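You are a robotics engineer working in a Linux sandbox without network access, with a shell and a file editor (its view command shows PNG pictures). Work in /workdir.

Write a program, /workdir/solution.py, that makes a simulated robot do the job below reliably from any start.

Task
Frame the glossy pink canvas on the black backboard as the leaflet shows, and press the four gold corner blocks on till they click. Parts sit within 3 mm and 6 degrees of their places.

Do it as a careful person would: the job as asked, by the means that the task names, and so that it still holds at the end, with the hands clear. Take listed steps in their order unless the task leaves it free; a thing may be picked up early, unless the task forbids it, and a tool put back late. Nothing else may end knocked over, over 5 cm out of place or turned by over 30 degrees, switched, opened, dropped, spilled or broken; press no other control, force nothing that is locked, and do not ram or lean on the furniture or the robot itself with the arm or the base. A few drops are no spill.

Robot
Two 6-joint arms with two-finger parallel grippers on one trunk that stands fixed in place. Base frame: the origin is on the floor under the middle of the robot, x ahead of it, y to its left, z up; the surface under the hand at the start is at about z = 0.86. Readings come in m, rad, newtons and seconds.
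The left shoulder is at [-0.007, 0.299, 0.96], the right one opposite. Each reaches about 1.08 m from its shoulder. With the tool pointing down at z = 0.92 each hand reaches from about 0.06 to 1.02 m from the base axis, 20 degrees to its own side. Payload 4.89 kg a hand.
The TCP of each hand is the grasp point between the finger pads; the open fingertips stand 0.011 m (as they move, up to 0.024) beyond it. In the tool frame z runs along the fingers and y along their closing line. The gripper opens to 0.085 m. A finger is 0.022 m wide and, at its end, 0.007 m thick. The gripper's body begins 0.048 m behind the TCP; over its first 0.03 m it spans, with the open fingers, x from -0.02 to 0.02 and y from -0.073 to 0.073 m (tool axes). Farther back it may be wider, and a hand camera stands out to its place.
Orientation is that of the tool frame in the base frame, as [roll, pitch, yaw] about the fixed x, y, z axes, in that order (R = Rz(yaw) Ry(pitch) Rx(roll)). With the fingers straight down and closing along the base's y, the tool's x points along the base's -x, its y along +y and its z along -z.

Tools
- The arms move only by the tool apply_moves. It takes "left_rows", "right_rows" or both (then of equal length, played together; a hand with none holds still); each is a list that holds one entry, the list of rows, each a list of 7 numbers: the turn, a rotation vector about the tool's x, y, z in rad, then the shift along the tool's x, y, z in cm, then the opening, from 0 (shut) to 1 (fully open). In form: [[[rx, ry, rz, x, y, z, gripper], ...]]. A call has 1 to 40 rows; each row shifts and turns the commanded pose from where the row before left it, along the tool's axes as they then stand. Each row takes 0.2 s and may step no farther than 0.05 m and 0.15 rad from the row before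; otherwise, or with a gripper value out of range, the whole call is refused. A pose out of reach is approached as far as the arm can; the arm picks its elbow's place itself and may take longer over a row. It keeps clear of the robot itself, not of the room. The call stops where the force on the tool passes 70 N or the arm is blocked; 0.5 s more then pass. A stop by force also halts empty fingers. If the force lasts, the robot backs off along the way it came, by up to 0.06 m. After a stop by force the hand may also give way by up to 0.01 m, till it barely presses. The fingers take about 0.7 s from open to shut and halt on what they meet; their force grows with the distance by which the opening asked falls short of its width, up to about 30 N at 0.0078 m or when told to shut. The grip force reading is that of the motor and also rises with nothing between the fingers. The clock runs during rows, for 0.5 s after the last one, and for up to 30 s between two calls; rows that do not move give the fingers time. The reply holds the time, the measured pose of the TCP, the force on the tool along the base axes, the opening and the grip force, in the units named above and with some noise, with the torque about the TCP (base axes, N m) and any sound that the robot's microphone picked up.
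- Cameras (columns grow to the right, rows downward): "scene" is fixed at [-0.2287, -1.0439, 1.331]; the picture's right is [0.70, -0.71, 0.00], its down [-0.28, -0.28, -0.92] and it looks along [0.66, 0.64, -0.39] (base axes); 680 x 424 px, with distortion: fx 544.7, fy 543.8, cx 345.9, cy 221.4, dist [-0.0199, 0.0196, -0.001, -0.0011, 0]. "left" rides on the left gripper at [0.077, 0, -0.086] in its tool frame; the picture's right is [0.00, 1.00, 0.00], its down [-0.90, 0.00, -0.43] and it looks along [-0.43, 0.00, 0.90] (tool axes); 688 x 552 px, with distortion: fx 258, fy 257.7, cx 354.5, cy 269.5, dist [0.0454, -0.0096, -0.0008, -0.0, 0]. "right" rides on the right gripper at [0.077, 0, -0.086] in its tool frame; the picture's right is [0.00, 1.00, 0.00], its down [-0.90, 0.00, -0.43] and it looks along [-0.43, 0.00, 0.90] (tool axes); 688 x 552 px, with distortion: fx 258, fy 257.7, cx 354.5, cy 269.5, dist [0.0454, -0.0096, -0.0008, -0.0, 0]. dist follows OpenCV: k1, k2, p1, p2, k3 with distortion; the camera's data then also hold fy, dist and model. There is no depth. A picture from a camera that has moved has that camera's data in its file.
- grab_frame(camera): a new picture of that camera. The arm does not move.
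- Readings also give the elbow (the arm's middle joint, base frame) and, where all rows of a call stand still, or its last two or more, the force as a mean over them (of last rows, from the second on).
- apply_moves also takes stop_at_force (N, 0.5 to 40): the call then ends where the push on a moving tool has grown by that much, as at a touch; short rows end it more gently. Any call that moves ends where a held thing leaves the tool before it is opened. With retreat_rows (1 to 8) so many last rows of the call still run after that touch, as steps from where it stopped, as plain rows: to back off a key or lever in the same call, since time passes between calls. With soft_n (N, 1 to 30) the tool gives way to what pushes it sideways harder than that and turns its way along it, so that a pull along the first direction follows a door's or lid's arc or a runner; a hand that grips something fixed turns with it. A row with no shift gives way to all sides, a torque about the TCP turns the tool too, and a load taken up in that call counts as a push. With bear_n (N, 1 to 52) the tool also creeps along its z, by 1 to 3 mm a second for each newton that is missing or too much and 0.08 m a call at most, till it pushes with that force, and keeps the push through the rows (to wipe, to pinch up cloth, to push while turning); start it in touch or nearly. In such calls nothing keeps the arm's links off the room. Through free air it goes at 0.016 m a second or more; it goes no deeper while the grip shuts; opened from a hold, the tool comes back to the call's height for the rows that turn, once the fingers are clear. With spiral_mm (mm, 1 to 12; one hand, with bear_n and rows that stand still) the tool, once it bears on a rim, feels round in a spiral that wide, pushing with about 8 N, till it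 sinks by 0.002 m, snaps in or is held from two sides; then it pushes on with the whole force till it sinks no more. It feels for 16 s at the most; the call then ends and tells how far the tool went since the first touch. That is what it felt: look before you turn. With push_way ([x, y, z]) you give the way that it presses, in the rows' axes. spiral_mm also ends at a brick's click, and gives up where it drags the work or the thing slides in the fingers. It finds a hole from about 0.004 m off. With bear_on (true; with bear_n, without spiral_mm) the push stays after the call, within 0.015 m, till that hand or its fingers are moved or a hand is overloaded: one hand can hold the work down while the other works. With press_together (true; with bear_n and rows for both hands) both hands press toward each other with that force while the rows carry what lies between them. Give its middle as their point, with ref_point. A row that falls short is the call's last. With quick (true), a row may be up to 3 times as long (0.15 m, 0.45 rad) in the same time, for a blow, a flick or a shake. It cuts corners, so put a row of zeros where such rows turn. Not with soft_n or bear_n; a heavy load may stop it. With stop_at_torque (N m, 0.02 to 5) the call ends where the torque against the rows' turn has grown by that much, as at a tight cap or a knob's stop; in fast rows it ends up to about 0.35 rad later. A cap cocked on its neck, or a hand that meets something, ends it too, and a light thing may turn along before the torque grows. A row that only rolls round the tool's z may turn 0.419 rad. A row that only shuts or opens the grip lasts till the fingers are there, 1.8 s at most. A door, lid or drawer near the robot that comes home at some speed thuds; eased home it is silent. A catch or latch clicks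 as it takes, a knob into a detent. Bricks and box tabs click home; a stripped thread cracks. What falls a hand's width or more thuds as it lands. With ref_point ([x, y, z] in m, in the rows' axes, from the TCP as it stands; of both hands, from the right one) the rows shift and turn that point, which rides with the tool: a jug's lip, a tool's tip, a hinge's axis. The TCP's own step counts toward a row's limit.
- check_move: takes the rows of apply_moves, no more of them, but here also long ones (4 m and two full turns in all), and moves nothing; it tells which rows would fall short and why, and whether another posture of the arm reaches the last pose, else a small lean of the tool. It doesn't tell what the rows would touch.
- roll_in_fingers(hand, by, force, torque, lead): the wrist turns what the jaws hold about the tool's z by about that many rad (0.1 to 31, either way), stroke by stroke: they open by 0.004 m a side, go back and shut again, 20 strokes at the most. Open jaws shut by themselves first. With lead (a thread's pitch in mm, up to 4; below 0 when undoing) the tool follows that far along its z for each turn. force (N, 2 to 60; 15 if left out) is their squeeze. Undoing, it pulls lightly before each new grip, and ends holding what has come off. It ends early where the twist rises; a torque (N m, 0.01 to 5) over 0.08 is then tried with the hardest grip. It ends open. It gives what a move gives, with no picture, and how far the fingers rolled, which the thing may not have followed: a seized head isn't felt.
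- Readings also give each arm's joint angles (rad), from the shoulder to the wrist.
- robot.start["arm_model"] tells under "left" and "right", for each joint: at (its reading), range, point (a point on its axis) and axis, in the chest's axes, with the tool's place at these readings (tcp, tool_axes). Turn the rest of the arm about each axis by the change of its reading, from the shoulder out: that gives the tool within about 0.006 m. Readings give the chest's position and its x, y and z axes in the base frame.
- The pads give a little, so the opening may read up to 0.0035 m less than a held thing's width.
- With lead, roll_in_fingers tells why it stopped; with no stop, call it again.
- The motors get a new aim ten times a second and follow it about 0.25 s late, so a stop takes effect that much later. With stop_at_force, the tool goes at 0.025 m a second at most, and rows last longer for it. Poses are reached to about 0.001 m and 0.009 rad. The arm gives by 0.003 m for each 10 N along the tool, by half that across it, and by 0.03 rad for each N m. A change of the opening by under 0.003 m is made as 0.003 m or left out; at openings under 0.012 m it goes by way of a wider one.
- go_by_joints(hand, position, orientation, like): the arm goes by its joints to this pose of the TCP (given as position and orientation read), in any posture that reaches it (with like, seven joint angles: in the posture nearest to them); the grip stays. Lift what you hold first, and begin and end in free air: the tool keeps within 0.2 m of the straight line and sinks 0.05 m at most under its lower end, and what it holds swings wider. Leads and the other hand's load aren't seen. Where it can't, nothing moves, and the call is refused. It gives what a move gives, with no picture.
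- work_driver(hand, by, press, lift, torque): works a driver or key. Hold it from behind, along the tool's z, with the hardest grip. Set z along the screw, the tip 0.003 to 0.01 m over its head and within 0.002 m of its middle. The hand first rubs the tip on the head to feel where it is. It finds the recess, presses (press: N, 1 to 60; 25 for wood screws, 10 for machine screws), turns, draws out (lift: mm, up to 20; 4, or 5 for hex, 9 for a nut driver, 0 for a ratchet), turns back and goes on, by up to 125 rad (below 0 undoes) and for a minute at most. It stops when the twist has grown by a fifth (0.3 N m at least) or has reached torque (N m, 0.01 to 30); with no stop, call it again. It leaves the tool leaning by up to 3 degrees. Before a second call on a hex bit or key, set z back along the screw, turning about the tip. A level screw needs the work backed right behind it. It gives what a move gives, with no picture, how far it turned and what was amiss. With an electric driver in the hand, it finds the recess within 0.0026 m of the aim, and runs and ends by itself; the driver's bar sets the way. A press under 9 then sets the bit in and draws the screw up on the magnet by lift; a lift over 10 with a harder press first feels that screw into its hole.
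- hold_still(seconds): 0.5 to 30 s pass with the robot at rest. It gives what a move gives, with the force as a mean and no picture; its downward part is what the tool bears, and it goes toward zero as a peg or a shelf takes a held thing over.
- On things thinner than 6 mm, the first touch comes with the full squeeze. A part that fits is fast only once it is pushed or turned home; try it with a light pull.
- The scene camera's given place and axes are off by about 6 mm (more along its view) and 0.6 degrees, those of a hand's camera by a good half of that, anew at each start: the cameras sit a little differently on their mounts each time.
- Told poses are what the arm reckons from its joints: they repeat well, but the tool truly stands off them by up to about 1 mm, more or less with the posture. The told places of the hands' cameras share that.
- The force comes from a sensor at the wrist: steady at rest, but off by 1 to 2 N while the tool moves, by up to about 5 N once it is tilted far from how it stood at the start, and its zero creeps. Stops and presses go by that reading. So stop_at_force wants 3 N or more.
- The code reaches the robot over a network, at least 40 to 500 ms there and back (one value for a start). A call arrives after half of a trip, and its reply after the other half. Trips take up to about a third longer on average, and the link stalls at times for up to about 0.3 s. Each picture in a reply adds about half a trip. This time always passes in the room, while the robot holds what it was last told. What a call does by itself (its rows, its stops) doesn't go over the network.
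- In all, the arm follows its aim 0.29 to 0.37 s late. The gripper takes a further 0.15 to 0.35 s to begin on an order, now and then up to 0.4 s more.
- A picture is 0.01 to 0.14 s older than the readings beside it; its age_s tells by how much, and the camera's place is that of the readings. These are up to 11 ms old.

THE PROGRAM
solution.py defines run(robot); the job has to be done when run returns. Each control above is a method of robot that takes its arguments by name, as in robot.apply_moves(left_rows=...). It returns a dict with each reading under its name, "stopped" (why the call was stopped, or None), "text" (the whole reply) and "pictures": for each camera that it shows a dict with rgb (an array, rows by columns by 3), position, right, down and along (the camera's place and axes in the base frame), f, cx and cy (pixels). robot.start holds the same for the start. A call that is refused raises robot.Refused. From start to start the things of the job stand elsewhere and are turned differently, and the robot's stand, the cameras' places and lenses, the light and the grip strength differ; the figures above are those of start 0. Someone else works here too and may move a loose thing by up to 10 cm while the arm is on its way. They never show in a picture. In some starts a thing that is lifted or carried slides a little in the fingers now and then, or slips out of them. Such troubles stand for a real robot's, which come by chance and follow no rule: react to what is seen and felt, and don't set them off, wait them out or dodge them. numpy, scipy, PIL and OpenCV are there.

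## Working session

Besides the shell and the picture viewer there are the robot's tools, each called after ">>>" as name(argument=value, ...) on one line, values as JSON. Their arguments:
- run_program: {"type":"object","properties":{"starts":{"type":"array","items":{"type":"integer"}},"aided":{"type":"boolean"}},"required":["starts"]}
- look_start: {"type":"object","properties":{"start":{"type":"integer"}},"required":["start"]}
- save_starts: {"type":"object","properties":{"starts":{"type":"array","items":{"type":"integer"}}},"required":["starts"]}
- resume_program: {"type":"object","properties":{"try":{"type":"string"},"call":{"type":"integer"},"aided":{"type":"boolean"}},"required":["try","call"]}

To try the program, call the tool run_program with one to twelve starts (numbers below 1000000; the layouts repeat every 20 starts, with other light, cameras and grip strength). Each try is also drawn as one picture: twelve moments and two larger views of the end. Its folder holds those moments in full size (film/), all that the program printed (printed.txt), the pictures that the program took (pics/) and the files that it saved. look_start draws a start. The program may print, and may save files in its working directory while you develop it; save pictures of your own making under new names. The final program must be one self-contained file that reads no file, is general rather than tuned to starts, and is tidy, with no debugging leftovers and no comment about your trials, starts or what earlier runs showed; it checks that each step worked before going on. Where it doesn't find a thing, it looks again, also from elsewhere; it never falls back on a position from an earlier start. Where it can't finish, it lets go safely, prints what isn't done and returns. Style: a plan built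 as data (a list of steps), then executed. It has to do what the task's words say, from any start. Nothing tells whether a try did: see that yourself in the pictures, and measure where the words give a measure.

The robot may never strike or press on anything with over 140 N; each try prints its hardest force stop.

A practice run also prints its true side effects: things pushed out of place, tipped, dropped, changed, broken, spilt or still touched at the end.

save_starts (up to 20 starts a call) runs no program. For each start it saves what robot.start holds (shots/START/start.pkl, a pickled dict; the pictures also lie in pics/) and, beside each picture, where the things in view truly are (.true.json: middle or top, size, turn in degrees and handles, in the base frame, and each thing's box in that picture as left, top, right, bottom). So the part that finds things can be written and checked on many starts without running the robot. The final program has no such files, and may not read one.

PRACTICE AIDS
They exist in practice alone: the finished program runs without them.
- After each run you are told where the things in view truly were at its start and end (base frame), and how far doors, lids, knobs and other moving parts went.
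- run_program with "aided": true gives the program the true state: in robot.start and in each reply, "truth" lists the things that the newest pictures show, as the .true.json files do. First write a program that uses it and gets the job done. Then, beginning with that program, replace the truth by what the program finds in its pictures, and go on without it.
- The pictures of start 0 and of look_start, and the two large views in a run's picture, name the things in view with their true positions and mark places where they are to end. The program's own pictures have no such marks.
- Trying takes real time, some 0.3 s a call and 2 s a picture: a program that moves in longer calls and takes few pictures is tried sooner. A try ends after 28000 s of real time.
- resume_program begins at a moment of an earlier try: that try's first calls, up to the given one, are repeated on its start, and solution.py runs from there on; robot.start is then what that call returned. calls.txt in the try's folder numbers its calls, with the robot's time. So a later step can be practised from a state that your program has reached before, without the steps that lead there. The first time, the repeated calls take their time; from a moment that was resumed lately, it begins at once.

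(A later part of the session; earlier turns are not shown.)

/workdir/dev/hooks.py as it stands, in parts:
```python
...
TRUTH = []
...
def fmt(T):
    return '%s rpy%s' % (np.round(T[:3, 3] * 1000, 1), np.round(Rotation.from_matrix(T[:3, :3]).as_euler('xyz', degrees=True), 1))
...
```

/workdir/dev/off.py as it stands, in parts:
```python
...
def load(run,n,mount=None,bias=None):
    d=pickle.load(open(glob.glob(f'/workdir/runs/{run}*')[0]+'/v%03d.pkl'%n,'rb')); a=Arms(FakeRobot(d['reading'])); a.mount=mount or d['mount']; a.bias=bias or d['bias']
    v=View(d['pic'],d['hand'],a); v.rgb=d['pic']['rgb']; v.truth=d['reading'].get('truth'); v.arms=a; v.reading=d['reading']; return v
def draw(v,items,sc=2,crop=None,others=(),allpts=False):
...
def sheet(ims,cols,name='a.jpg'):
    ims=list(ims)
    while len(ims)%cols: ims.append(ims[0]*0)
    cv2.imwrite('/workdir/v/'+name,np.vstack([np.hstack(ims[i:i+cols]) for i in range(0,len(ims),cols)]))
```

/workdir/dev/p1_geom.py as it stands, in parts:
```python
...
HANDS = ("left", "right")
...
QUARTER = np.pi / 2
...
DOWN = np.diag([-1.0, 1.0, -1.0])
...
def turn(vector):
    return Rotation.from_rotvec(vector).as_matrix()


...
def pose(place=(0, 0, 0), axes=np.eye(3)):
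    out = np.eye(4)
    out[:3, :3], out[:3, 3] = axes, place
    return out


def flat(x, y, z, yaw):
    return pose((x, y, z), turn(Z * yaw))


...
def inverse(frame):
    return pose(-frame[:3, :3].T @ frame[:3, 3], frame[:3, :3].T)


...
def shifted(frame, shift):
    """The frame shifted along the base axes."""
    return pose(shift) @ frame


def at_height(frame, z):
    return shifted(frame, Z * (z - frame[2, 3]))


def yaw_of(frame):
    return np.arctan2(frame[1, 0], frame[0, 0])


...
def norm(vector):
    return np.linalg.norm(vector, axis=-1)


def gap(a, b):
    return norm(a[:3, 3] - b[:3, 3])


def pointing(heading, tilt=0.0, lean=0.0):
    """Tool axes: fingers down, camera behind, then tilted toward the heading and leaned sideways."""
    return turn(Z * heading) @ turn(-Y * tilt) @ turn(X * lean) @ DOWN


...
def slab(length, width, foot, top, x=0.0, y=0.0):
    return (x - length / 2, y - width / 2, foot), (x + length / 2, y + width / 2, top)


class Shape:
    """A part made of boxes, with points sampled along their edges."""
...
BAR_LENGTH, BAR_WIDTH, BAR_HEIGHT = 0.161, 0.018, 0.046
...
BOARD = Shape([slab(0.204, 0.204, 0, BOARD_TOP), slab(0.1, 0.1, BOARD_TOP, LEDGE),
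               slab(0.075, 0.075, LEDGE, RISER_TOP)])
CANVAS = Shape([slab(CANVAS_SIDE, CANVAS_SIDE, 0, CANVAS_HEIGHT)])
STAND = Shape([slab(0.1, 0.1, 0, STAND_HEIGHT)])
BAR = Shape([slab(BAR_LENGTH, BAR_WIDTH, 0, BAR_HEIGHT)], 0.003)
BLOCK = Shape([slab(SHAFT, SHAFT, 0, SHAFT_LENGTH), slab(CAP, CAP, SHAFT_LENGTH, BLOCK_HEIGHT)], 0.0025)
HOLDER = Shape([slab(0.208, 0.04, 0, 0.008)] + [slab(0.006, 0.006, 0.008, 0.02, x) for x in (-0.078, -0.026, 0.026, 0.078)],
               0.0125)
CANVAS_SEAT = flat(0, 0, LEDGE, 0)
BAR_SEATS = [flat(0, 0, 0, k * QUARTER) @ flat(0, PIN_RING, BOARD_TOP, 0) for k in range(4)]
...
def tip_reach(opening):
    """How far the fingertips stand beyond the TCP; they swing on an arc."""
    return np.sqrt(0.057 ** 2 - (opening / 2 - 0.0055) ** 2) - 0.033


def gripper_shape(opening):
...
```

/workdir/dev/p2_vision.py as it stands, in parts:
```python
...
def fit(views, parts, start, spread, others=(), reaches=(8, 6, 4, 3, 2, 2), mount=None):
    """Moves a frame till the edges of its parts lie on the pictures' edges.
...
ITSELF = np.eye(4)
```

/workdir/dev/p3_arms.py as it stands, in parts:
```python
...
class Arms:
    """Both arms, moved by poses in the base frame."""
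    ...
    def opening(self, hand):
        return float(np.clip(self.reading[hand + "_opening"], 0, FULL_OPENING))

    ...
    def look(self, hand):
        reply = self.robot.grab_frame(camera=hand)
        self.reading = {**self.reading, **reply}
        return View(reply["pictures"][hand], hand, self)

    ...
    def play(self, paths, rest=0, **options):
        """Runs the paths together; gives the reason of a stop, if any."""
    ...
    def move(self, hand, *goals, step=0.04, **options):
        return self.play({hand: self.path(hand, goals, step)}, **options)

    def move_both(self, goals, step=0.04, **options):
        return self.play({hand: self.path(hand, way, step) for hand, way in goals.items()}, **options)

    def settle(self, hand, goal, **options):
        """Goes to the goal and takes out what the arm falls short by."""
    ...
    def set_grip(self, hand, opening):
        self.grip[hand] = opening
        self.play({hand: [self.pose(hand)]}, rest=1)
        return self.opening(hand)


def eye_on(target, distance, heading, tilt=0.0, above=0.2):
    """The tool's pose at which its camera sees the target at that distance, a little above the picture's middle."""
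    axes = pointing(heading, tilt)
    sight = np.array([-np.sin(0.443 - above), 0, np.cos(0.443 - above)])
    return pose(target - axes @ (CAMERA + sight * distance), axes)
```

View /workdir/v/a.jpg

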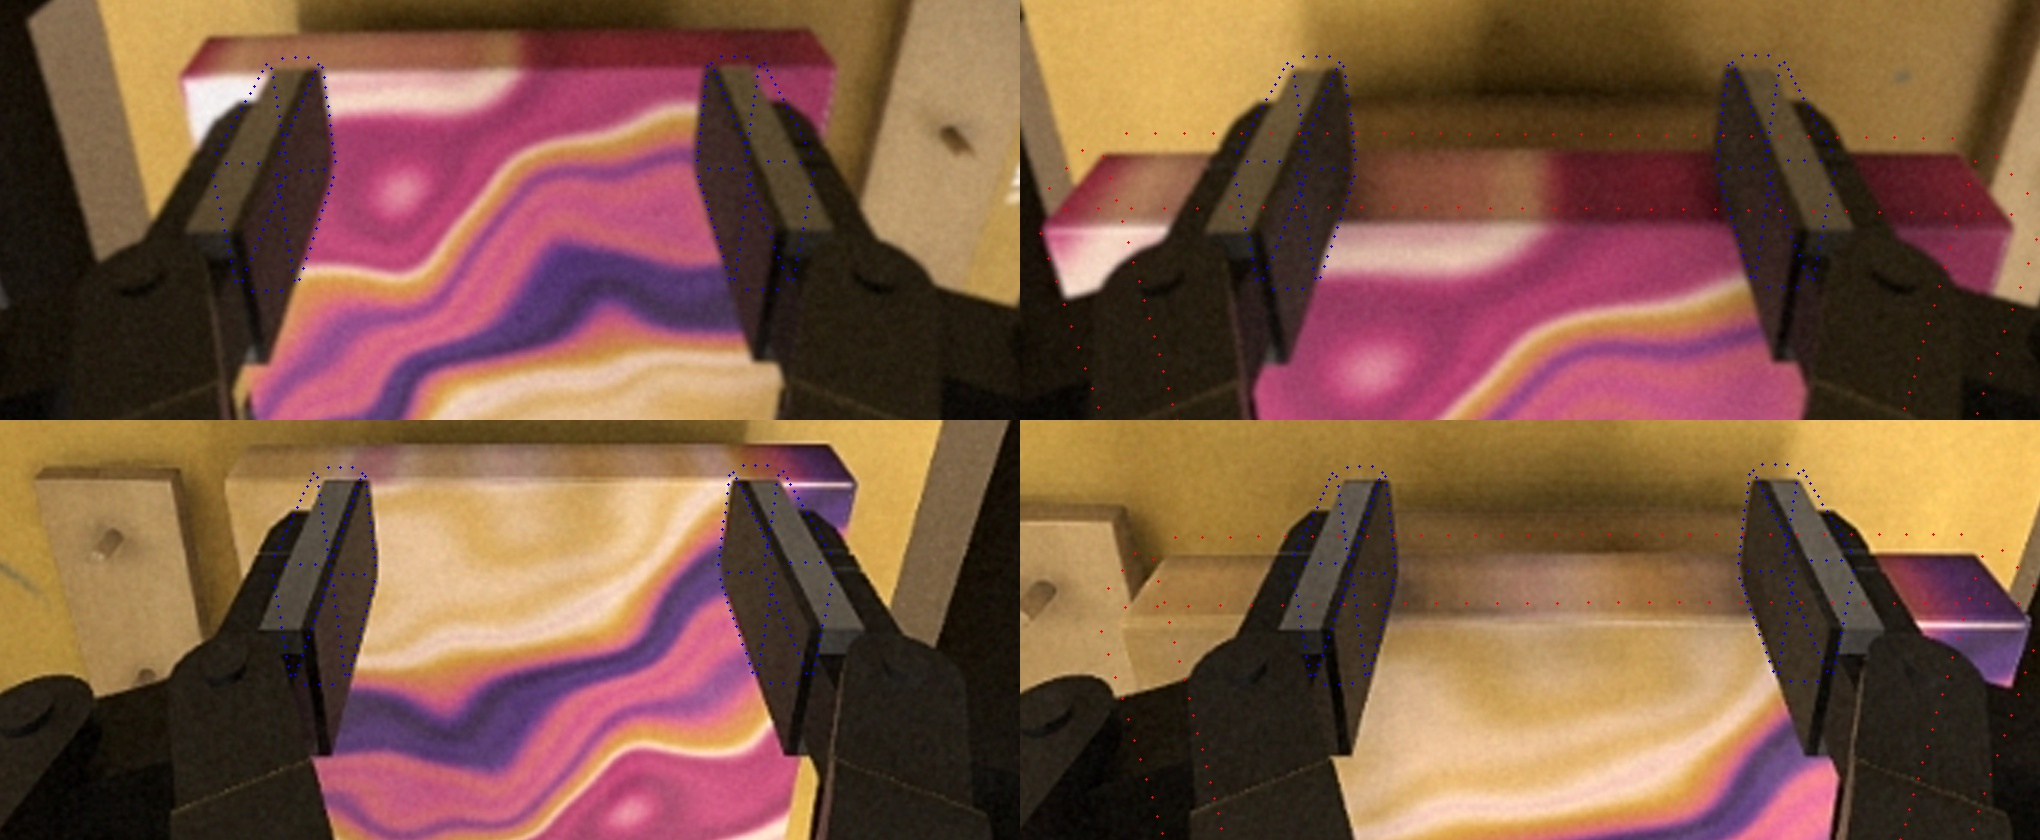

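```bash
cd /workdir/dev; python3 - <<'E'
exec(open('/workdir/dev/off.py').read())
board=flat(.3921,-.1619,.86,-0.002)
for n in (8,10,12,16):
    v=load('004',n)
    T,s=fit([v],[(BOARD,ITSELF)],board,(.01,.01,.01,.05,.05,.05),reaches=(14,10,8,6,4,3,2,2))
    true_tool=board@inverse(T)@v.tool
    print(n,fmt(T),s,'tool dev',fmt(inverse(v.tool)@true_tool))
v=load('004',10); T,s=fit([v],[(BOARD,ITSELF)],board,(.01,.01,.01,.05,.05,.05),reaches=(14,10,8,6,4,3,2,2))
c,s=fit([v],[(CANVAS,ITSELF)],pose((.3881,.0333,.9095),turn(Z*0.019)),(.005,.005,.005,.03,.03,.03),reaches=(12,8,6,4,3,2,2)); print(fmt(c),s, fmt(inverse(v.tool)@c))
v=load('004',9)
c,s=fit([v],[(CANVAS,ITSELF)],pose((.3881,.0333,.9095),turn(Z*0.019)),(.005,.005,.005,.03,.03,.03),reaches=(12,8,6,4,3,2,2)); print(fmt(c),s, fmt(inverse(v.tool)@c))
E
```

```text
8 [ 392. -162.  860.] rpy[ 0.3  0.2 -0.3] 0.9784591093929426 tool dev [-0.7  0.5  0.6] rpy[ 0.2  0.3 -0.2]
10 [ 391.9 -161.9  860.1] rpy[ 0.2  0.2 -0.3] 0.9678511704786593 tool dev [-0.2  0.4  0.6] rpy[ 0.2  0.2 -0.2]
12 [ 392.8 -161.6  861.3] rpy[ 0.7  0.3 -0.2] 0.9369010837405903 tool dev [-0.5  0.9  0.2] rpy[ 0.3  0.7 -0.1]
16 [ 393.1 -161.3  863.2] rpy[ 2.5  0.4 -0.1] 0.8352145914822086 tool dev [-4.6  1.7 -0.7] rpy[ 0.4  2.5 -0. ]
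[387.6  39.7 907.6] rpy[0.8 0.  1. ] 0.7394160763995367 [-87.8   0.5  24.8] rpy[-179.     0.2  -89.6]
[389.   29.8 910.3] rpy[-0.8  0.1  1.2] 0.9329495828146653 [-86.    0.9  21.4] rpy[178.8   0.2  90.2]
```

```bash
cd /workdir/dev; python3 - <<'E'
exec(open('/workdir/dev/off.py').read())
vs=[load('004',n) for n in (9,10)]
ims=[]
for z in (.9095,.914):
    c,s=fit(vs,[(CANVAS,ITSELF)],pose((.3881,.0333,z),turn(Z*0.019)),(.005,.005,.005,.03,.03,.03)); print(fmt(c),s)
for v in vs:
    g=Shape(gripper_shape(v.arms.opening(v.hand)).boxes[[3,6]],0.002)
    im=draw(v,[(Shape(CANVAS.boxes,.002),c),(Shape([slab(.1,.1,0,.03)],.002),flat(.388,.034,.86,.019))],3,(170,280,530,480),allpts=True)
    ims.append((255*(im/255.)**0.6).astype(np.uint8))
sheet(ims,2)
E
```

```text
[387.4  32.7 914.1] rpy[-1.   0.2  1.1] 0.6879369419868773
[389.   32.9 914.1] rpy[-0.9  0.1  0.9] 0.7109754043494202
```

View /workdir/v/a.jpg

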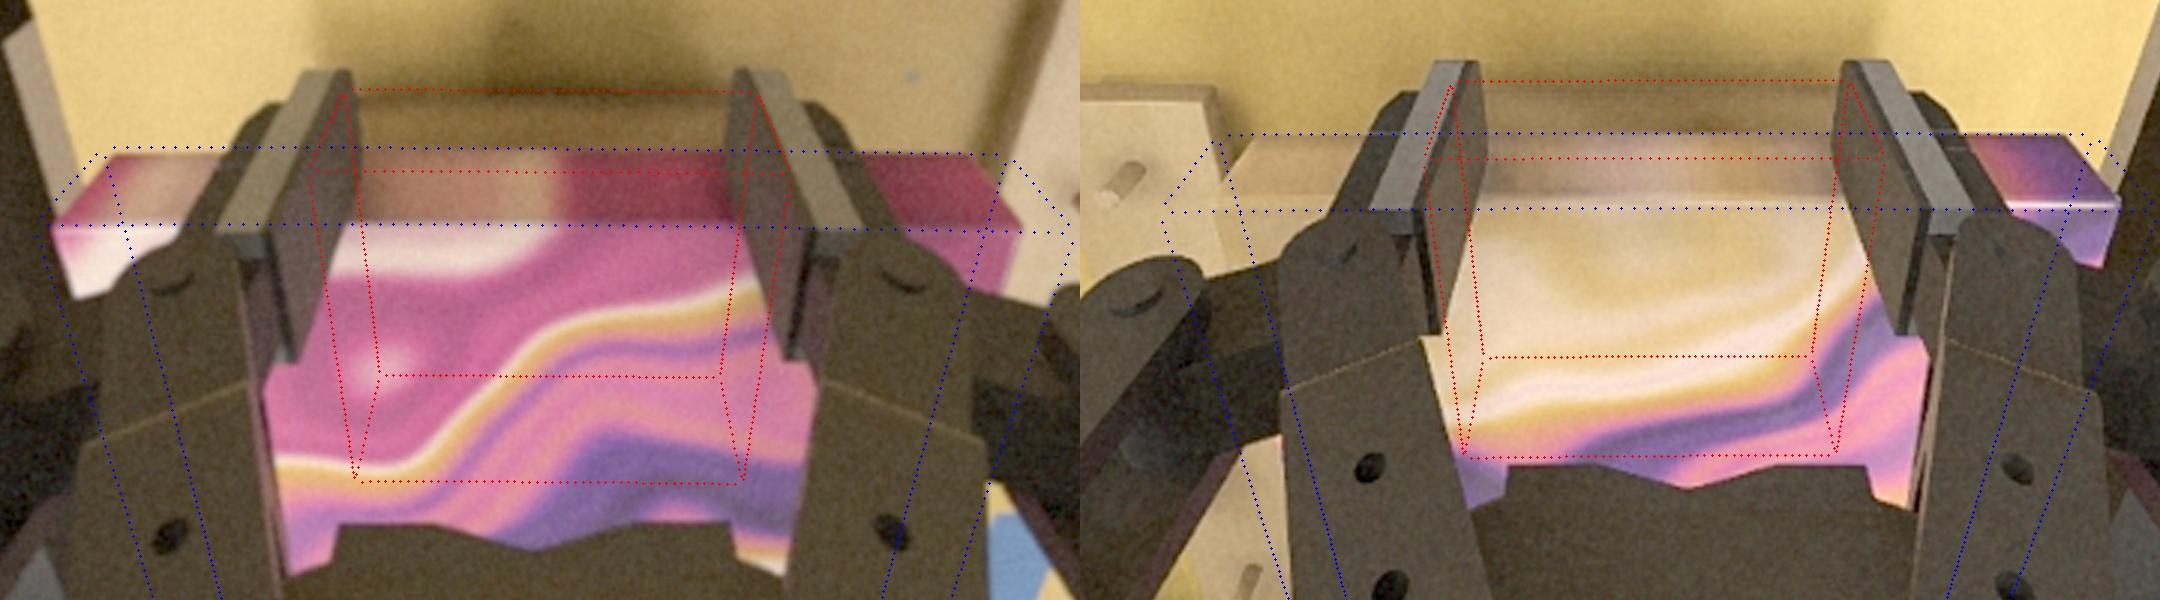

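```bash
cd /workdir/dev; python3 - <<'E'
exec(open('/workdir/dev/off.py').read())
B=pose((.342,.2,.873),turn(Z*np.radians(64))@turn(Y*np.radians(84)))@pose((0,0,-.0285))
ims=[]
for n in (7,9):
    v=load('004',n)
    T,s=fit([v],[(BLOCK,ITSELF)],B,(.0003,.006,.006,.05,.01,.01),reaches=(12,8,6,4,3,2,2)); print(fmt(T),s)
    H,s=fit([v],[(HOLDER,ITSELF)],flat(.517,.09,.86,QUARTER),(.006,.006,.0003,.001,.001,.03),reaches=(12,8,6,4,3,2,2)); print(fmt(H),s)
    ims.append(draw(v,[(BLOCK,B),(HOLDER,flat(.517,.09,.86,QUARTER)),(STAND,flat(.388,.034,.86,.019))],1.5,(0,0,688,440)))
sheet(ims,2)
E
grep -A14 '"glossy' /workdir/shots/0/pics/000_left.true.json | head -0; python3 - <<'E'
import pickle
for n in (9,10,11):
    d=pickle.load(open('/workdir/runs/004_start0/v%03d.pkl'%n,'rb'))
    print([t for t in d['reading']['truth'] if 'canvas' in t['name']])
E
```

```text
[329.5 174.8 870.1] rpy[-0.7 83.2 63.8] 0.7582310360534783
[520.5  90.2 860. ] rpy[ 0.   0.  89.9] 0.625289891348543
[329.2 174.5 870.1] rpy[-4.6 83.8 59.8] 0.7922513923378691
[516.4  90.3 859.9] rpy[ 0.   0.  90.1] 0.5976424796581764
[{'name': 'glossy pink canvas', 'centre': [0.388, 0.034, 0.916], 'size': [0.15, 0.15, 0.018], 'yaw': -89.0, 'tilt': 0, 'foot_top_z': [0.907, 0.925]}]
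[{'name': 'glossy pink canvas', 'centre': [0.388, 0.034, 0.916], 'size': [0.15, 0.15, 0.018], 'yaw': -89.0, 'tilt': 0, 'foot_top_z': [0.907, 0.925]}]
[{'name': 'glossy pink canvas', 'centre': [0.391, -0.095, 0.895], 'size': [0.15, 0.15, 0.018], 'yaw': -92.0, 'tilt': 11, 'foot_top_z': [0.872, 0.918]}]
```

View /workdir/v/a.jpg

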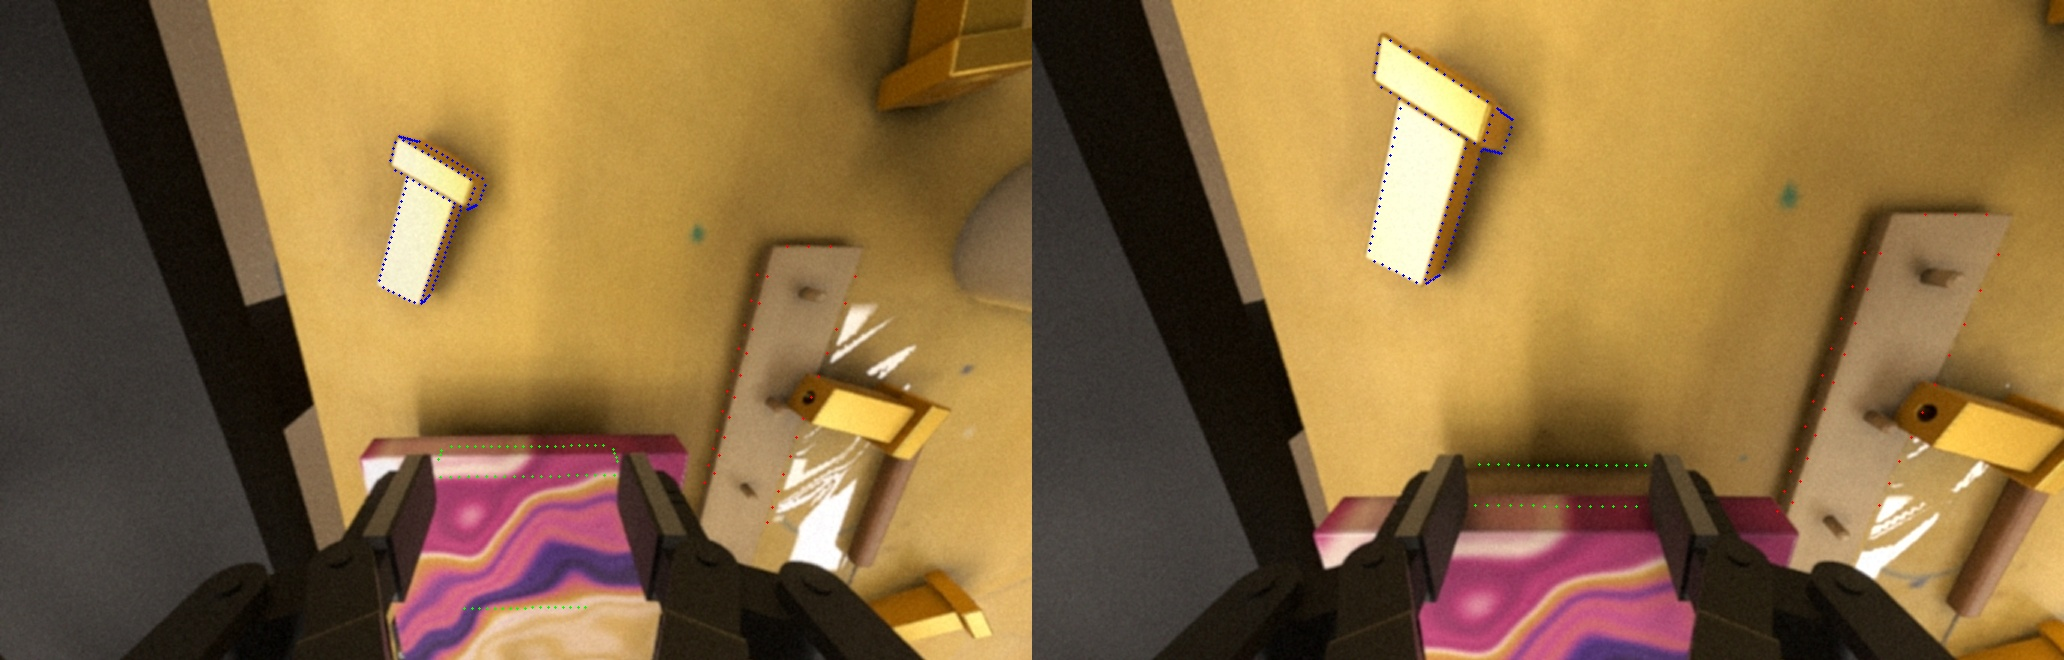

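```bash
cd /workdir/dev && cat > e4.py <<'E'
def preset(a):
    a.mount['left'][:]=[0.0018,0.0007,0.0003,-0.0007,0.0031,0.0012]; a.mount['right'][:]=[-0.0043,0.0015,-0.006,-0.0007,0.0009,0.0035]
    a.bias['left'][:]=[-.0007,.001,.0015]; a.bias['right'][:]=[.0007,-.001,.0007]
def tc(a):
    a.look('left'); t=[t for t in TRUTH if 'canvas' in t['name']][0]; print('TRUE',t['centre'],t['yaw'],t['tilt'],'sep',round(gap(a.pose('left'),a.pose('right'))*1000,1))
def run(robot):
    a = Arms(robot); preset(a)
    canvas=flat(.3882,.034,.89,.019); board=flat(.3921,-.1619,.86,-.002)
    def hands(T, out, up, tilt, under):
        # the finger's inner edge touches the canvas's lower edge 'under' from its tip
        return {h: T @ pose((0, s * (0.075 + out), up), pointing(-s * QUARTER, tilt)) @ pose((0.011, 0, -(tip_reach(0.06) - under))) for h, s in (('left', 1), ('right', -1))}
    def go(T,out,up,tilt,under,**o): return a.move_both({h:[p] for h,p in hands(T,out,up,tilt,under).items()},**o)
    a.grip={h:0.06 for h in HANDS}
    go(canvas,.005,.03,0,0); go(canvas,.005,0,0,0.0); go(canvas,-.003,0,0,0.0,step=.003); tc(a)
    go(canvas,-.003,.01,0,0.0,step=.003); tc(a)
    a.play({h:[a.pose(h)] for h in HANDS},rest=20); tc(a)
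    go(canvas,-.003,.0,0,0.0,step=.003); go(canvas,.008,0,0,0,step=.003); tc(a)
    go(canvas,.008,.02,.35,.006); go(canvas,.008,0,.35,.006); go(canvas,-.001,0,.35,.006,step=.003); tc(a)
    go(canvas,-.002,.025,.35,.006,step=.003); tc(a)
    a.play({h:[a.pose(h)] for h in HANDS},rest=20); tc(a)
    goal=board@CANVAS_SEAT
    go(goal,-.002,.03,.35,.006,step=.008); tc(a); a.look('right')
    go(goal,-.002,.012,.35,.006,step=.004); tc(a)
    go(goal,-.002,.0,.35,.006,step=.002); tc(a); a.look('right')
    go(goal,.008,.0,.35,.006,step=.002); tc(a)
    go(goal,.008,.07,.35,.006); tc(a); a.look('right')
    print(TRUTH)
E
cat p1_geom.py p2_vision.py p3_arms.py hooks.py e4.py > ../solution.py
```

```text
(no output)
```

>>> resume_program(try="004_start0", call=22, aided=true)

```text
start 0: the program ran to its end; ended at 79 s after 32 calls; force stops 0; side effects: none; picture: runs/005_start0/film.png
truly, at the start (base frame, m): frame backboard middle [0.393, -0.162, 0.876], turned -90.0 degrees; glossy pink canvas middle [0.388, 0.034, 0.899], turned -89.0 degrees; frame bar middle [0.406, -0.305, 0.883], turned 0.0 degrees; frame bar middle [0.395, -0.351, 0.883], turned -3.0 degrees; frame bar middle [0.401, -0.39, 0.883], turned 0.0 degrees; frame bar middle [0.443, -0.447, 0.883], turned -12.0 degrees; corner block middle [0.555, 0.118, 0.877], turned -15.0 degrees; corner block middle [0.537, 0.275, 0.873], turned 98.0 degrees; corner block middle [0.342, 0.2, 0.873], turned -116.0 degrees; corner block middle [0.654, -0.038, 0.873], turned -141.0 degrees; stir stick middle [0.598, 0.177, 0.937], turned -35.0 degrees; painting block middle [0.388, 0.034, 0.875], turned -89.0 degrees; corner block holder middle [0.517, 0.09, 0.87], turned -90.0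 degrees; stir stick middle [0.604, 0.226, 0.937], turned -157.0 degrees; stir stick middle [0.643, 0.197, 0.937], turned 82.0 degrees; dust pick middle [0.605, 0.03, 0.865], turned 94.0 degrees
truly, at the end (base frame, m): frame backboard middle [0.391, -0.171, 0.876], turned -90.0 degrees; glossy pink canvas middle [0.391, -0.171, 0.892], turned -89.0 degrees; frame bar middle [0.406, -0.305, 0.883], turned 0.0 degrees; frame bar middle [0.395, -0.351, 0.883], turned -3.0 degrees; frame bar middle [0.401, -0.39, 0.883], turned 0.0 degrees; frame bar middle [0.443, -0.447, 0.883], turned -12.0 degrees; corner block middle [0.555, 0.118, 0.877], turned -15.0 degrees; corner block middle [0.342, 0.2, 0.873], turned -116.0 degrees; corner block middle [0.654, -0.038, 0.873], turned -141.0 degrees; painting block middle [0.388, 0.034, 0.875], turned -89.0 degrees; corner block holder middle [0.517, 0.09, 0.87], turned -90.0 degrees; stir stick middle [0.598, 0.177, 0.937], turned -35.0 degrees; stick pot middle [0.615, 0.2, 0.895], turned 90.0 degrees; stir stick middle [0.604, 0.226, 0.937], turned -157.0 degrees; stir stick middle [0.643, 0.197, 0.937], turned 82.0 degrees; brush case lid middle [0.686, -0.497, 0.898], turned to -0.0 degrees (shut 0.0, open 105.0)
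truly, parts that move: brush case lid turns from 0 (shut) to 105 (open) degrees: -0 at the start, -0 to -0 on the way, -0 at the end; alcohol spray bottle trigger turns from 0 (shut) to 20 (open) degrees: -0 at the start, -0 to -0 on the way, -0 at the end
l [392.4 -63.9 960.1] e[ 0.1  0.4 -0.3] F[0.2, -0.1, -0.1] op 60.4 r [ 390.9 -261.6  956.8] e[-1.  -2.1 -3.6] F[-0.4, -0.8, -0.6] op 60.4
   look 14 left
TRUE [0.391, -0.171, 0.892] -89.0 0 sep 197.7
   look 15 right
[{'name': 'frame backboard', 'centre': [0.391, -0.171, 0.876], 'size': [0.204, 0.204, 0.033], 'yaw': -90.0, 'tilt': 0, 'foot_top_z': [0.86, 0.893]}, {'name': 'glossy pink canvas', 'centre': [0.391, -0.171, 0.892], 'size': [0.15, 0.15, 0.018], 'yaw': -89.0, 'tilt': 0, 'foot_top_z': [0.883, 0.901]}, {'name': 'frame bar', 'centre': [0.406, -0.305, 0.883], 'size': [0.161, 0.018, 0.046], 'yaw': 0.0, 'tilt': 0, 'foot_top_z': [0.86, 0.906]}, {'name': 'frame bar', 'centre': [0.395, -0.351, 0.883], 'size': [0.161, 0.018, 0.046], 'yaw': -3.0, 'tilt': 0, 'foot_top_z': [0.86, 0.906]}, {'name': 'frame bar', 'centre': [0.401, -0.39, 0.883], 'size': [0.161, 0.018, 0.046], 'yaw': 0.0, 'tilt': 0, 'foot_top_z': [0.86, 0.906]}, {'name': 'frame bar', 'centre': [0.443, -0.447, 0.883], 'size': [0.161, 0.018, 0.046], 'yaw': -12.0, 'tilt': 0, 'foot_top_z': [0.86, 0.906]}, {'name': 'corner block', 'centre': [0.555, 0.118, 0.877], 'size': [0.03, 0.03, 0.057], 'yaw': -15.0, 'tilt': 94, 'foot_top_z': [0.86, 0.894]}, {'name': 'corner block', 'centre': [0.537, 0.275, 0.873], 'size': [0.03, 0.03, 0.057], 'yaw': 98.0, 'tilt': 84, 'foot_top_z': [0.855, 0.891]}, {'name': 'corner block', 'centre': [0.342, 0.2, 0.873], 'size': [0.03, 0.03, 0.057], 'yaw': -116.0, 'tilt': 84, 'foot_top_z': [0.855, 0.891]}, {'name': 'corner block', 'centre': [0.654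, -0.038, 0.873], 'size': [0.03, 0.03, 0.057], 'yaw': -141.0, 'tilt': 84, 'foot_top_z': [0.855, 0.891]}, {'name': 'painting block', 'centre': [0.388, 0.034, 0.875], 'size': [0.1, 0.1, 0.03], 'yaw': -89.0, 'tilt': 0, 'foot_top_z': [0.86, 0.89]}, {'name': 'corner block holder', 'centre': [0.517, 0.09, 0.87], 'size': [0.208, 0.04, 0.02], 'yaw': -90.0, 'tilt': 0, 'foot_top_z': [0.86, 0.88]}, {'name': 'dust pick', 'centre': [0.605, 0.03, 0.865], 'size': [0.011, 0.011, 0.14], 'yaw': 94.0, 'tilt': 90, 'foot_top_z': [0.86, 0.871]}, {'name': 'stir stick', 'centre': [0.598, 0.177, 0.937], 'size': [0.016, 0.003, 0.15], 'yaw': -35.0, 'tilt': 14, 'foot_top_z': [0.864, 1.01]}, {'name': 'stick pot', 'centre': [0.615, 0.2, 0.895], 'size': [0.068, 0.066, 0.07], 'yaw': 90.0, 'tilt': 0, 'foot_top_z': [0.86, 0.93]}, {'name': 'stir stick', 'centre': [0.604, 0.226, 0.937], 'size': [0.016, 0.003, 0.15], 'yaw': -157.0, 'tilt': 13, 'foot_top_z': [0.864, 1.011]}]
```

```bash
cd /workdir; cat $(ls -d runs/* | tail -1)/printed.txt | grep -v look | cut -c1-230
```

```text
   t40 l [386.3 125.4 938.8] e[-0.2  0.4  0.3] F[-0.4, 0.0, 0.4] op 60.4 r [389.7 -57.1 938.8] e[-0.2 -0.1  0.3] F[-0.3, -0.1, 0.6] op 60.4
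   t41 l [386.5 124.6 908.4] e[ 0.  -0.4 -0.1] F[0.8, 0.0, 0.2] op 60.4 r [390.4 -57.  908.3] e[ 0.5 -0.  -0.2] F[-0.5, -0.3, 0.2] op 60.4
   t42 l [386.7 118.3 908.4] e[ 0.1  1.3 -0.1] F[-1.3, 5.7, 2.0] op 60.4 r [389.7 -50.4 909. ] e[-0.1 -1.4  0.5] F[0.5, -5.0, 0.6] op 60.4
TRUE [0.388, 0.034, 0.899] -89.0 0 sep 168.7
   t44 l [386.9 117.8 917.1] e[ 0.3  0.8 -1.4] F[0.7, 5.2, -2.0] op 60.4 r [389.7 -48.9 917.4] e[-0.1  0.1 -1.1] F[-1.2, -5.4, -0.2] op 60.4
TRUE [0.388, 0.034, 0.906] -89.0 0 sep 166.7
   t49 l [386.9 117.7 917.6] e[ 0.  -0.1  0.5] F[0.2, 5.3, -1.9] op 60.4 r [389.6 -48.7 917.1] e[-0.1  0.2 -0.3] F[-0.3, -5.8, -0.7] op 60.4
TRUE [0.388, 0.034, 0.906] -89.0 0 sep 166.4
   t51 l [386.6 116.8 910.3] e[-0.  -0.2  1.8] F[0.8, 5.4, 2.5] op 60.4 r [390.1 -48.6 910.5] e[0.3 0.4 2. ] F[-0.5, -5.9, 2.9] op 60.4
   t52 l [385.8 126.  907.7] e[-0.6 -2.  -0.8] F[0.5, -0.3, -0.6] op 60.4 r [390.1 -59.3 907.5] e[ 0.1  0.7 -1. ] F[-0.1, -0.2, 0.1] op 60.4
TRUE [0.388, 0.034, 0.899] -89.0 0 sep 185.3
   t54 l [387.2 131.1 917.8] e[ 0.9 -0.5 -0.1] F[-0.2, -0.6, -0.6] op 60.4 r [389.8 -63.1 918.5] e[-0.3  0.5  0.6] F[-0.6, 0.0, -0.4] op 60.4
   t55 l [385.7 132.4 897.9] e[-0.6  0.8 -0. ] F[-0.1, -0.2, 0.0] op 60.4 r [389.8 -63.9 897.6] e[-0.3 -0.3 -0.3] F[-0.9, -0.2, 0.3] op 60.4
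   t56 l [386.8 123.1 898. ] e[0.3 0.5 0.1] F[-0.2, 2.7, 0.3] op 60.4 r [390.6 -55.6 897.8] e[ 0.7 -1.  -0.1] F[-0.6, -3.8, 0.3] op 60.4
TRUE [0.388, 0.034, 0.899] -89.0 0 sep 178.7
   t59 l [387.2 121.6 921.6] e[ 0.7  0.  -1.3] F[-0.5, 4.0, -1.1] op 60.4 r [389.9 -53.5 922.7] e[ 0.   0.1 -0.2] F[-0.4, -5.1, -1.1] op 60.4
TRUE [0.388, 0.034, 0.922] -89.0 1 sep 175.1
   t64 l [387.2 121.5 921.6] e[ 0.  -0.1  0. ] F[-0.8, 3.7, -1.1] op 60.4 r [389.9 -53.3 922.7] e[0.  0.2 0. ] F[-0.2, -4.3, -1.4] op 60.4
TRUE [0.388, 0.034, 0.922] -89.0 1 sep 174.8
   t70 l [391.9 -73.2 921.2] e[-0.4  1.1  0.8] F[0.3, 2.7, -1.1] op 60.4 r [ 393.1 -248.9  919.1] e[ 1.2  0.6 -1.3] F[-1.4, -2.9, -1.0] op 60.4
TRUE [0.392, -0.161, 0.92] -90.0 1 sep 175.7
   t73 l [392.2 -74.1 901.6] e[-0.1  0.2 -0.8] F[0.3, 1.4, -0.6] op 60.4 r [ 391.9 -249.9  902.5] e[-0.  -0.4  0.1] F[-0.9, -2.8, -0.7] op 60.4
TRUE [0.392, -0.162, 0.902] -90.0 1 sep 175.8
   t75 l [392.8 -75.1 893. ] e[ 0.5 -0.8  2.6] F[1.2, 2.4, 4.7] op 60.4 r [ 392.5 -248.8  892.3] e[0.6 0.7 1.9] F[-0.3, -2.0, 3.3] op 60.4
TRUE [0.392, -0.162, 0.897] -90.0 1 sep 173.7
   t77 l [391.7 -64.9 889.1] e[-0.6 -0.6 -1.3] F[-0.4, -0.9, 1.7] op 60.4 r [ 391.4 -257.2  891.9] e[-0.5  2.3  1.5] F[0.2, 6.4, 9.1] op 60.4
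TRUE [0.391, -0.169, 0.894] -90.0 2 sep 192.3
   t79 l [392.4 -63.9 960.1] e[ 0.1  0.4 -0.3] F[0.2, -0.1, -0.1] op 60.4 r [ 390.9 -261.6  956.8] e[-1.  -2.1 -3.6] F[-0.4, -0.8, -0.6] op 60.4
TRUE [0.391, -0.171, 0.892] -89.0 0 sep 197.7
[{'name': 'frame backboard', 'centre': [0.391, -0.171, 0.876], 'size': [0.204, 0.204, 0.033], 'yaw': -90.0, 'tilt': 0, 'foot_top_z': [0.86, 0.893]}, {'name': 'glossy pink canvas', 'centre': [0.391, -0.171, 0.892], 'size': [0.15, 0
```

```bash
cd /workdir/dev
cat > e5.py <<'E'
def preset(a):
    a.mount['left'][:]=[0.0018,0.0007,0.0003,-0.0007,0.0031,0.0012]; a.mount['right'][:]=[-0.0043,0.0015,-0.006,-0.0007,0.0009,0.0035]
    a.bias['left'][:]=[-.0007,.001,.0015]; a.bias['right'][:]=[.0007,-.001,.0007]
def tr(name,near):
    t=min([t for t in TRUTH if t['name']==name],key=lambda t:norm(np.array(t['centre'])-near[:3,3])); print('TRUE',name,t['centre'],t['yaw'],t['tilt'])
def run(robot):
    a = Arms(robot); preset(a); h='right'
    board=flat(.3905,-.171,.86,-.002)
    a.move('left',at_height(a.pose('left'),1.1),pose((.38,.2,1.14),pointing(0)))
    a.move(h,at_height(a.pose(h),1.0),eye_on(board[:3,3]+Z*.02,.21,0,-.15)); v=a.look(h)
    board,s=fit([v],[(BOARD,ITSELF)],board,(.005,.005,.0003,.001,.001,.03),[(CANVAS,board@CANVAS_SEAT)]); print('board',fmt(board),s)
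    parts=[(BOARD,ITSELF)]; cv=(CANVAS,board@CANVAS_SEAT)
    bars=[flat(.406,-.305,.86,0),flat(.395,-.351,.86,-.05),flat(.401,-.39,.86,0),flat(.443,-.447,.86,-.21)]
    for k,(bar,seat) in enumerate(zip(bars,(2,1,0,3))):
        G=pose((0,0,BAR_HEIGHT-.012+tip_reach(.018)),DOWN)
        a.grip[h]=.034
        a.move(h,at_height(a.pose(h),.99),shifted(bar@G,Z*.05)); v=a.look(h)
        bar,s=fit([v],[(BAR,ITSELF)],bar,(.005,.005,.0003,.002,.002,.03),[(BAR,b) for b in bars[k+1:]]); print('bar',fmt(bar),s)
        a.settle(h,bar@G,step=.02); print(a.set_grip(h,0))
        a.move(h,shifted(a.pose(h),Z*.06),step=.02); v=a.look(h); tr('frame bar',a.pose(h))
        held,s=fit([v],[(BAR,ITSELF)],v.tool@inverse(G),(.004,.001,.002,.01,.03,.005)); print('inhand',fmt(inverse(v.tool)@held),s)
        S=BAR_SEATS[seat]
        if abs(yaw_of(board@S))>2: S=S@flat(0,0,0,np.pi)
        a.move(h,at_height(board@S@G,.98),shifted(board@S@G,Z*.018)); v=a.look(h); tr('frame bar',a.pose(h))
        held,s=fit([v],[(BAR,ITSELF)],v.tool@inverse(G),(.004,.001,.002,.01,.03,.005)); print('inhand',fmt(inverse(v.tool)@held),s)
        board,s=fit([v],parts,board,(.005,.005,.0003,.001,.001,.03),[cv,(BAR,held)]); print('board',fmt(board),s)
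        goal=board@S@inverse(held)@v.tool
        offs=[(0,0)] if k else [(0,0),(0,.001),(0,-.001),(0,.002),(0,-.002),(.0015,0),(-.0015,0),(.003,0),(0,0)]
        for o in offs:
            g=shifted(goal,np.array([*o,0])); print('offset',o)
            a.settle(h,shifted(g,Z*.015))
            a.move(h,shifted(g,-Z*.002),step=.003,stop_at_force=6)
            print('  height',(a.pose(h)[2,3]-g[2,3])*1000, a.reading['right_torque'])
        a.set_grip(h,.028); a.move(h,shifted(a.pose(h),Z*.05)); v=a.look(h); tr('frame bar',board@S); tr('frame backboard',board)
        parts.append((BAR,S))
    a.move(h,eye_on(board[:3,3]+Z*.02,.24,0,-.15)); v=a.look(h)
    print([(t['centre'],t['yaw']) for t in TRUTH if 'frame' in t['name'] or 'canvas' in t['name']])
E
cat p1_geom.py p2_vision.py p3_arms.py hooks.py e5.py > ../solution.py; tail -1 ../runs/005_start0/calls.txt
```

```text
54 79.2 s grab_frame
```

>>> resume_program(try="005_start0", call=54, aided=true)

```text
start 0: the program ran to its end; ended at 200 s after 104 calls; force stops 0; side effects: none; picture: runs/006_start0/film.png
truly, at the start (base frame, m): frame backboard middle [0.393, -0.162, 0.876], turned -90.0 degrees; glossy pink canvas middle [0.388, 0.034, 0.899], turned -89.0 degrees; frame bar middle [0.406, -0.305, 0.883], turned 0.0 degrees; frame bar middle [0.395, -0.351, 0.883], turned -3.0 degrees; frame bar middle [0.401, -0.39, 0.883], turned 0.0 degrees; frame bar middle [0.443, -0.447, 0.883], turned -12.0 degrees; corner block middle [0.555, 0.118, 0.877], turned -15.0 degrees; corner block middle [0.537, 0.275, 0.873], turned 98.0 degrees; corner block middle [0.342, 0.2, 0.873], turned -116.0 degrees; corner block middle [0.654, -0.038, 0.873], turned -141.0 degrees; stir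 stick middle [0.598, 0.177, 0.937], turned -35.0 degrees; painting block middle [0.388, 0.034, 0.875], turned -89.0 degrees; corner block holder middle [0.517, 0.09, 0.87], turned -90.0 degrees; stir stick middle [0.604, 0.226, 0.937], turned -157.0 degrees; stir stick middle [0.643, 0.197, 0.937], turned 82.0 degrees; dust pick middle [0.605, 0.03, 0.865], turned 94.0 degrees
truly, at the end (base frame, m): frame backboard middle [0.39, -0.169, 0.876], turned -90.0 degrees; glossy pink canvas middle [0.39, -0.17, 0.892], turned -89.0 degrees; frame bar middle [0.39, -0.26, 0.892], turned -1.0 degrees; frame bar middle [0.299, -0.169, 0.892], turned 90.0 degrees; frame bar middle [0.392, -0.08, 0.9], turned 2.0 degrees; frame bar middle [0.526, -0.177, 0.874], turned -108.0 degrees; corner block middle [0.555, 0.118, 0.877], turned -15.0 degrees; corner block middle [0.537, 0.275, 0.873], turned 98.0 degrees; corner block middle [0.342, 0.2, 0.873], turned -116.0 degrees; corner block middle [0.654, -0.038, 0.873], turned -141.0 degrees; painting block middle [0.388, 0.034, 0.875], turned -89.0 degrees; alcohol spray bottle trigger middle [0.62, 0.341, 1.04], turned to -0.0 degrees (shut 0.0, open 20.0); stir stick middle [0.598, 0.177, 0.937], turned -35.0 degrees; stir stick middle [0.604, 0.226, 0.937], turned -157.0 degrees; corner block holder middle [0.517, 0.09, 0.87], turned -90.0 degrees; dust pick middle [0.605, 0.03, 0.865], turned 94.0 degrees
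truly, parts that move: brush case lid turns from 0 (shut) to 105 (open) degrees: -0 at the start, -0 to -0 on the way, -0 at the end; alcohol spray bottle trigger turns from 0 (shut) to 20 (open) degrees: -0 at the start, -0 to -0 on the way, -0 at the end
 hand): the force on the tool changed by as much as was asked; the commanded pose now lies on the row's line, as far along as the tool got
  height 12.37906934647015 [0.09, 0.01, 0.02]
   t175 r [387.8 -81.8 938.4] e[ 0.  -0.1  0. ] F[-0.4, -0.7, 0.6] op 28.4
   t176 r [388.4 -81.3 988.1] e[ 0.6  0.5 -0.3] F[-0.3, -0.4, -0.2] op 28.4
   look 13 right
TRUE frame bar [0.389, -0.086, 0.903] 1.0 14
TRUE frame backboard [0.39, -0.169, 0.876] -90.0 0
   t179 r [ 444.  -446.9  969.7] e[1.  0.1 1.8] F[-0.1, -0.5, 0.3] op 34.4
   look 14 right
bar [ 443.3 -446.5  860. ] rpy[ -0.    0.  -12.1] 0.8870587163785014
   t181 r [ 443.3 -446.2  918.3] e[0.  0.3 0.4] F[-0.1, -0.8, 0.9] op 34.0
   t182 r [ 443.4 -446.3  918.4] e[0.1 0.2 0.5] F[-0.2, -0.8, 1.0] op 34.0
   t182 r [ 442.9 -446.6  917.2] e[-0.4 -0.1 -0.7] F[0.0, -0.4, 0.2] op 34.4
   t184 r [ 442.8 -446.6  917.3] e[-0.1  0.   0.1] F[-0.2, -0.5, 0.0] op 18.0
0.018
   t185 r [ 443.2 -447.1  977.8] e[ 0.4 -0.5  0.5] F[-0.6, -0.7, -1.1] op 18.0
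   look 15 right
TRUE frame bar [0.443, -0.447, 0.944] -12.0 0
inhand [ 0.8  0.2 57.3] rpy[ 179.9   -0.4 -179.9] 0.9801719384775808
   t189 r [ 478.6 -169.6  950.2] e[0.6 1.5 5.3] F[-1.4, 0.1, 16.8] op 18.0
   look 16 right
TRUE frame bar [0.479, -0.173, 0.918] -90.0 15
inhand [-0.9 -0.1 58.9] rpy[-180.     0.6 -179.7] 0.635827164512945
board [ 387.1 -172.1  860.5] rpy[-0. -0. -0.] 0.6537315821808042
offset (0, 0)
   t190 r [ 478.1 -170.3  946.8] e[0.9 1.5 3.9] F[-0.1, 3.6, 24.2] op 18.0
   t191 r [ 478.2 -171.2  943. ] e[1.  0.6 0.1] F[2.3, 5.6, 23.8] op 18.0
   t192 r [ 478.  -171.2  942.8] e[ 0.8  0.6 -0.1] F[4.8, 5.3, 22.9] op 18.0
   t194 r [ 477.1 -172.6  933.1] e[-0.1 -0.8  7.2] F[-0.4, -0.4, -0.6] op 18.0 stop_at_force stopped in row 5 (right hand): the force on the tool changed by as much as was asked; the commanded pose now lies on the row's line, as far along as the tool got
  height 5.173730534194232 [0.08, -0.05, 0.02]
   t195 r [ 477.6 -172.8  933.9] e[ 0.5 -0.2  0.8] F[-0.2, -0.6, 0.4] op 28.4
   t196 r [ 477.3 -172.7  984.4] e[-0.3  0.1  0.5] F[-0.1, 0.1, -0.1] op 28.4
   look 17 right
TRUE frame bar [0.526, -0.177, 0.874] -108.0 96
TRUE frame backboard [0.39, -0.169, 0.876] -90.0 0
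   t200 r [ 428.1 -172.3 1022.6] e[ 0.1 -0.2 -0.3] F[0.2, -0.7, 0.3] op 28.4
   look 18 right
[([0.39, -0.169, 0.876], -90.0), ([0.39, -0.17, 0.892], -89.0), ([0.39, -0.26, 0.892], -1.0), ([0.299, -0.169, 0.892], 90.0), ([0.392, -0.08, 0.9], 2.0), ([0.526, -0.177, 0.874], -108.0)]
```

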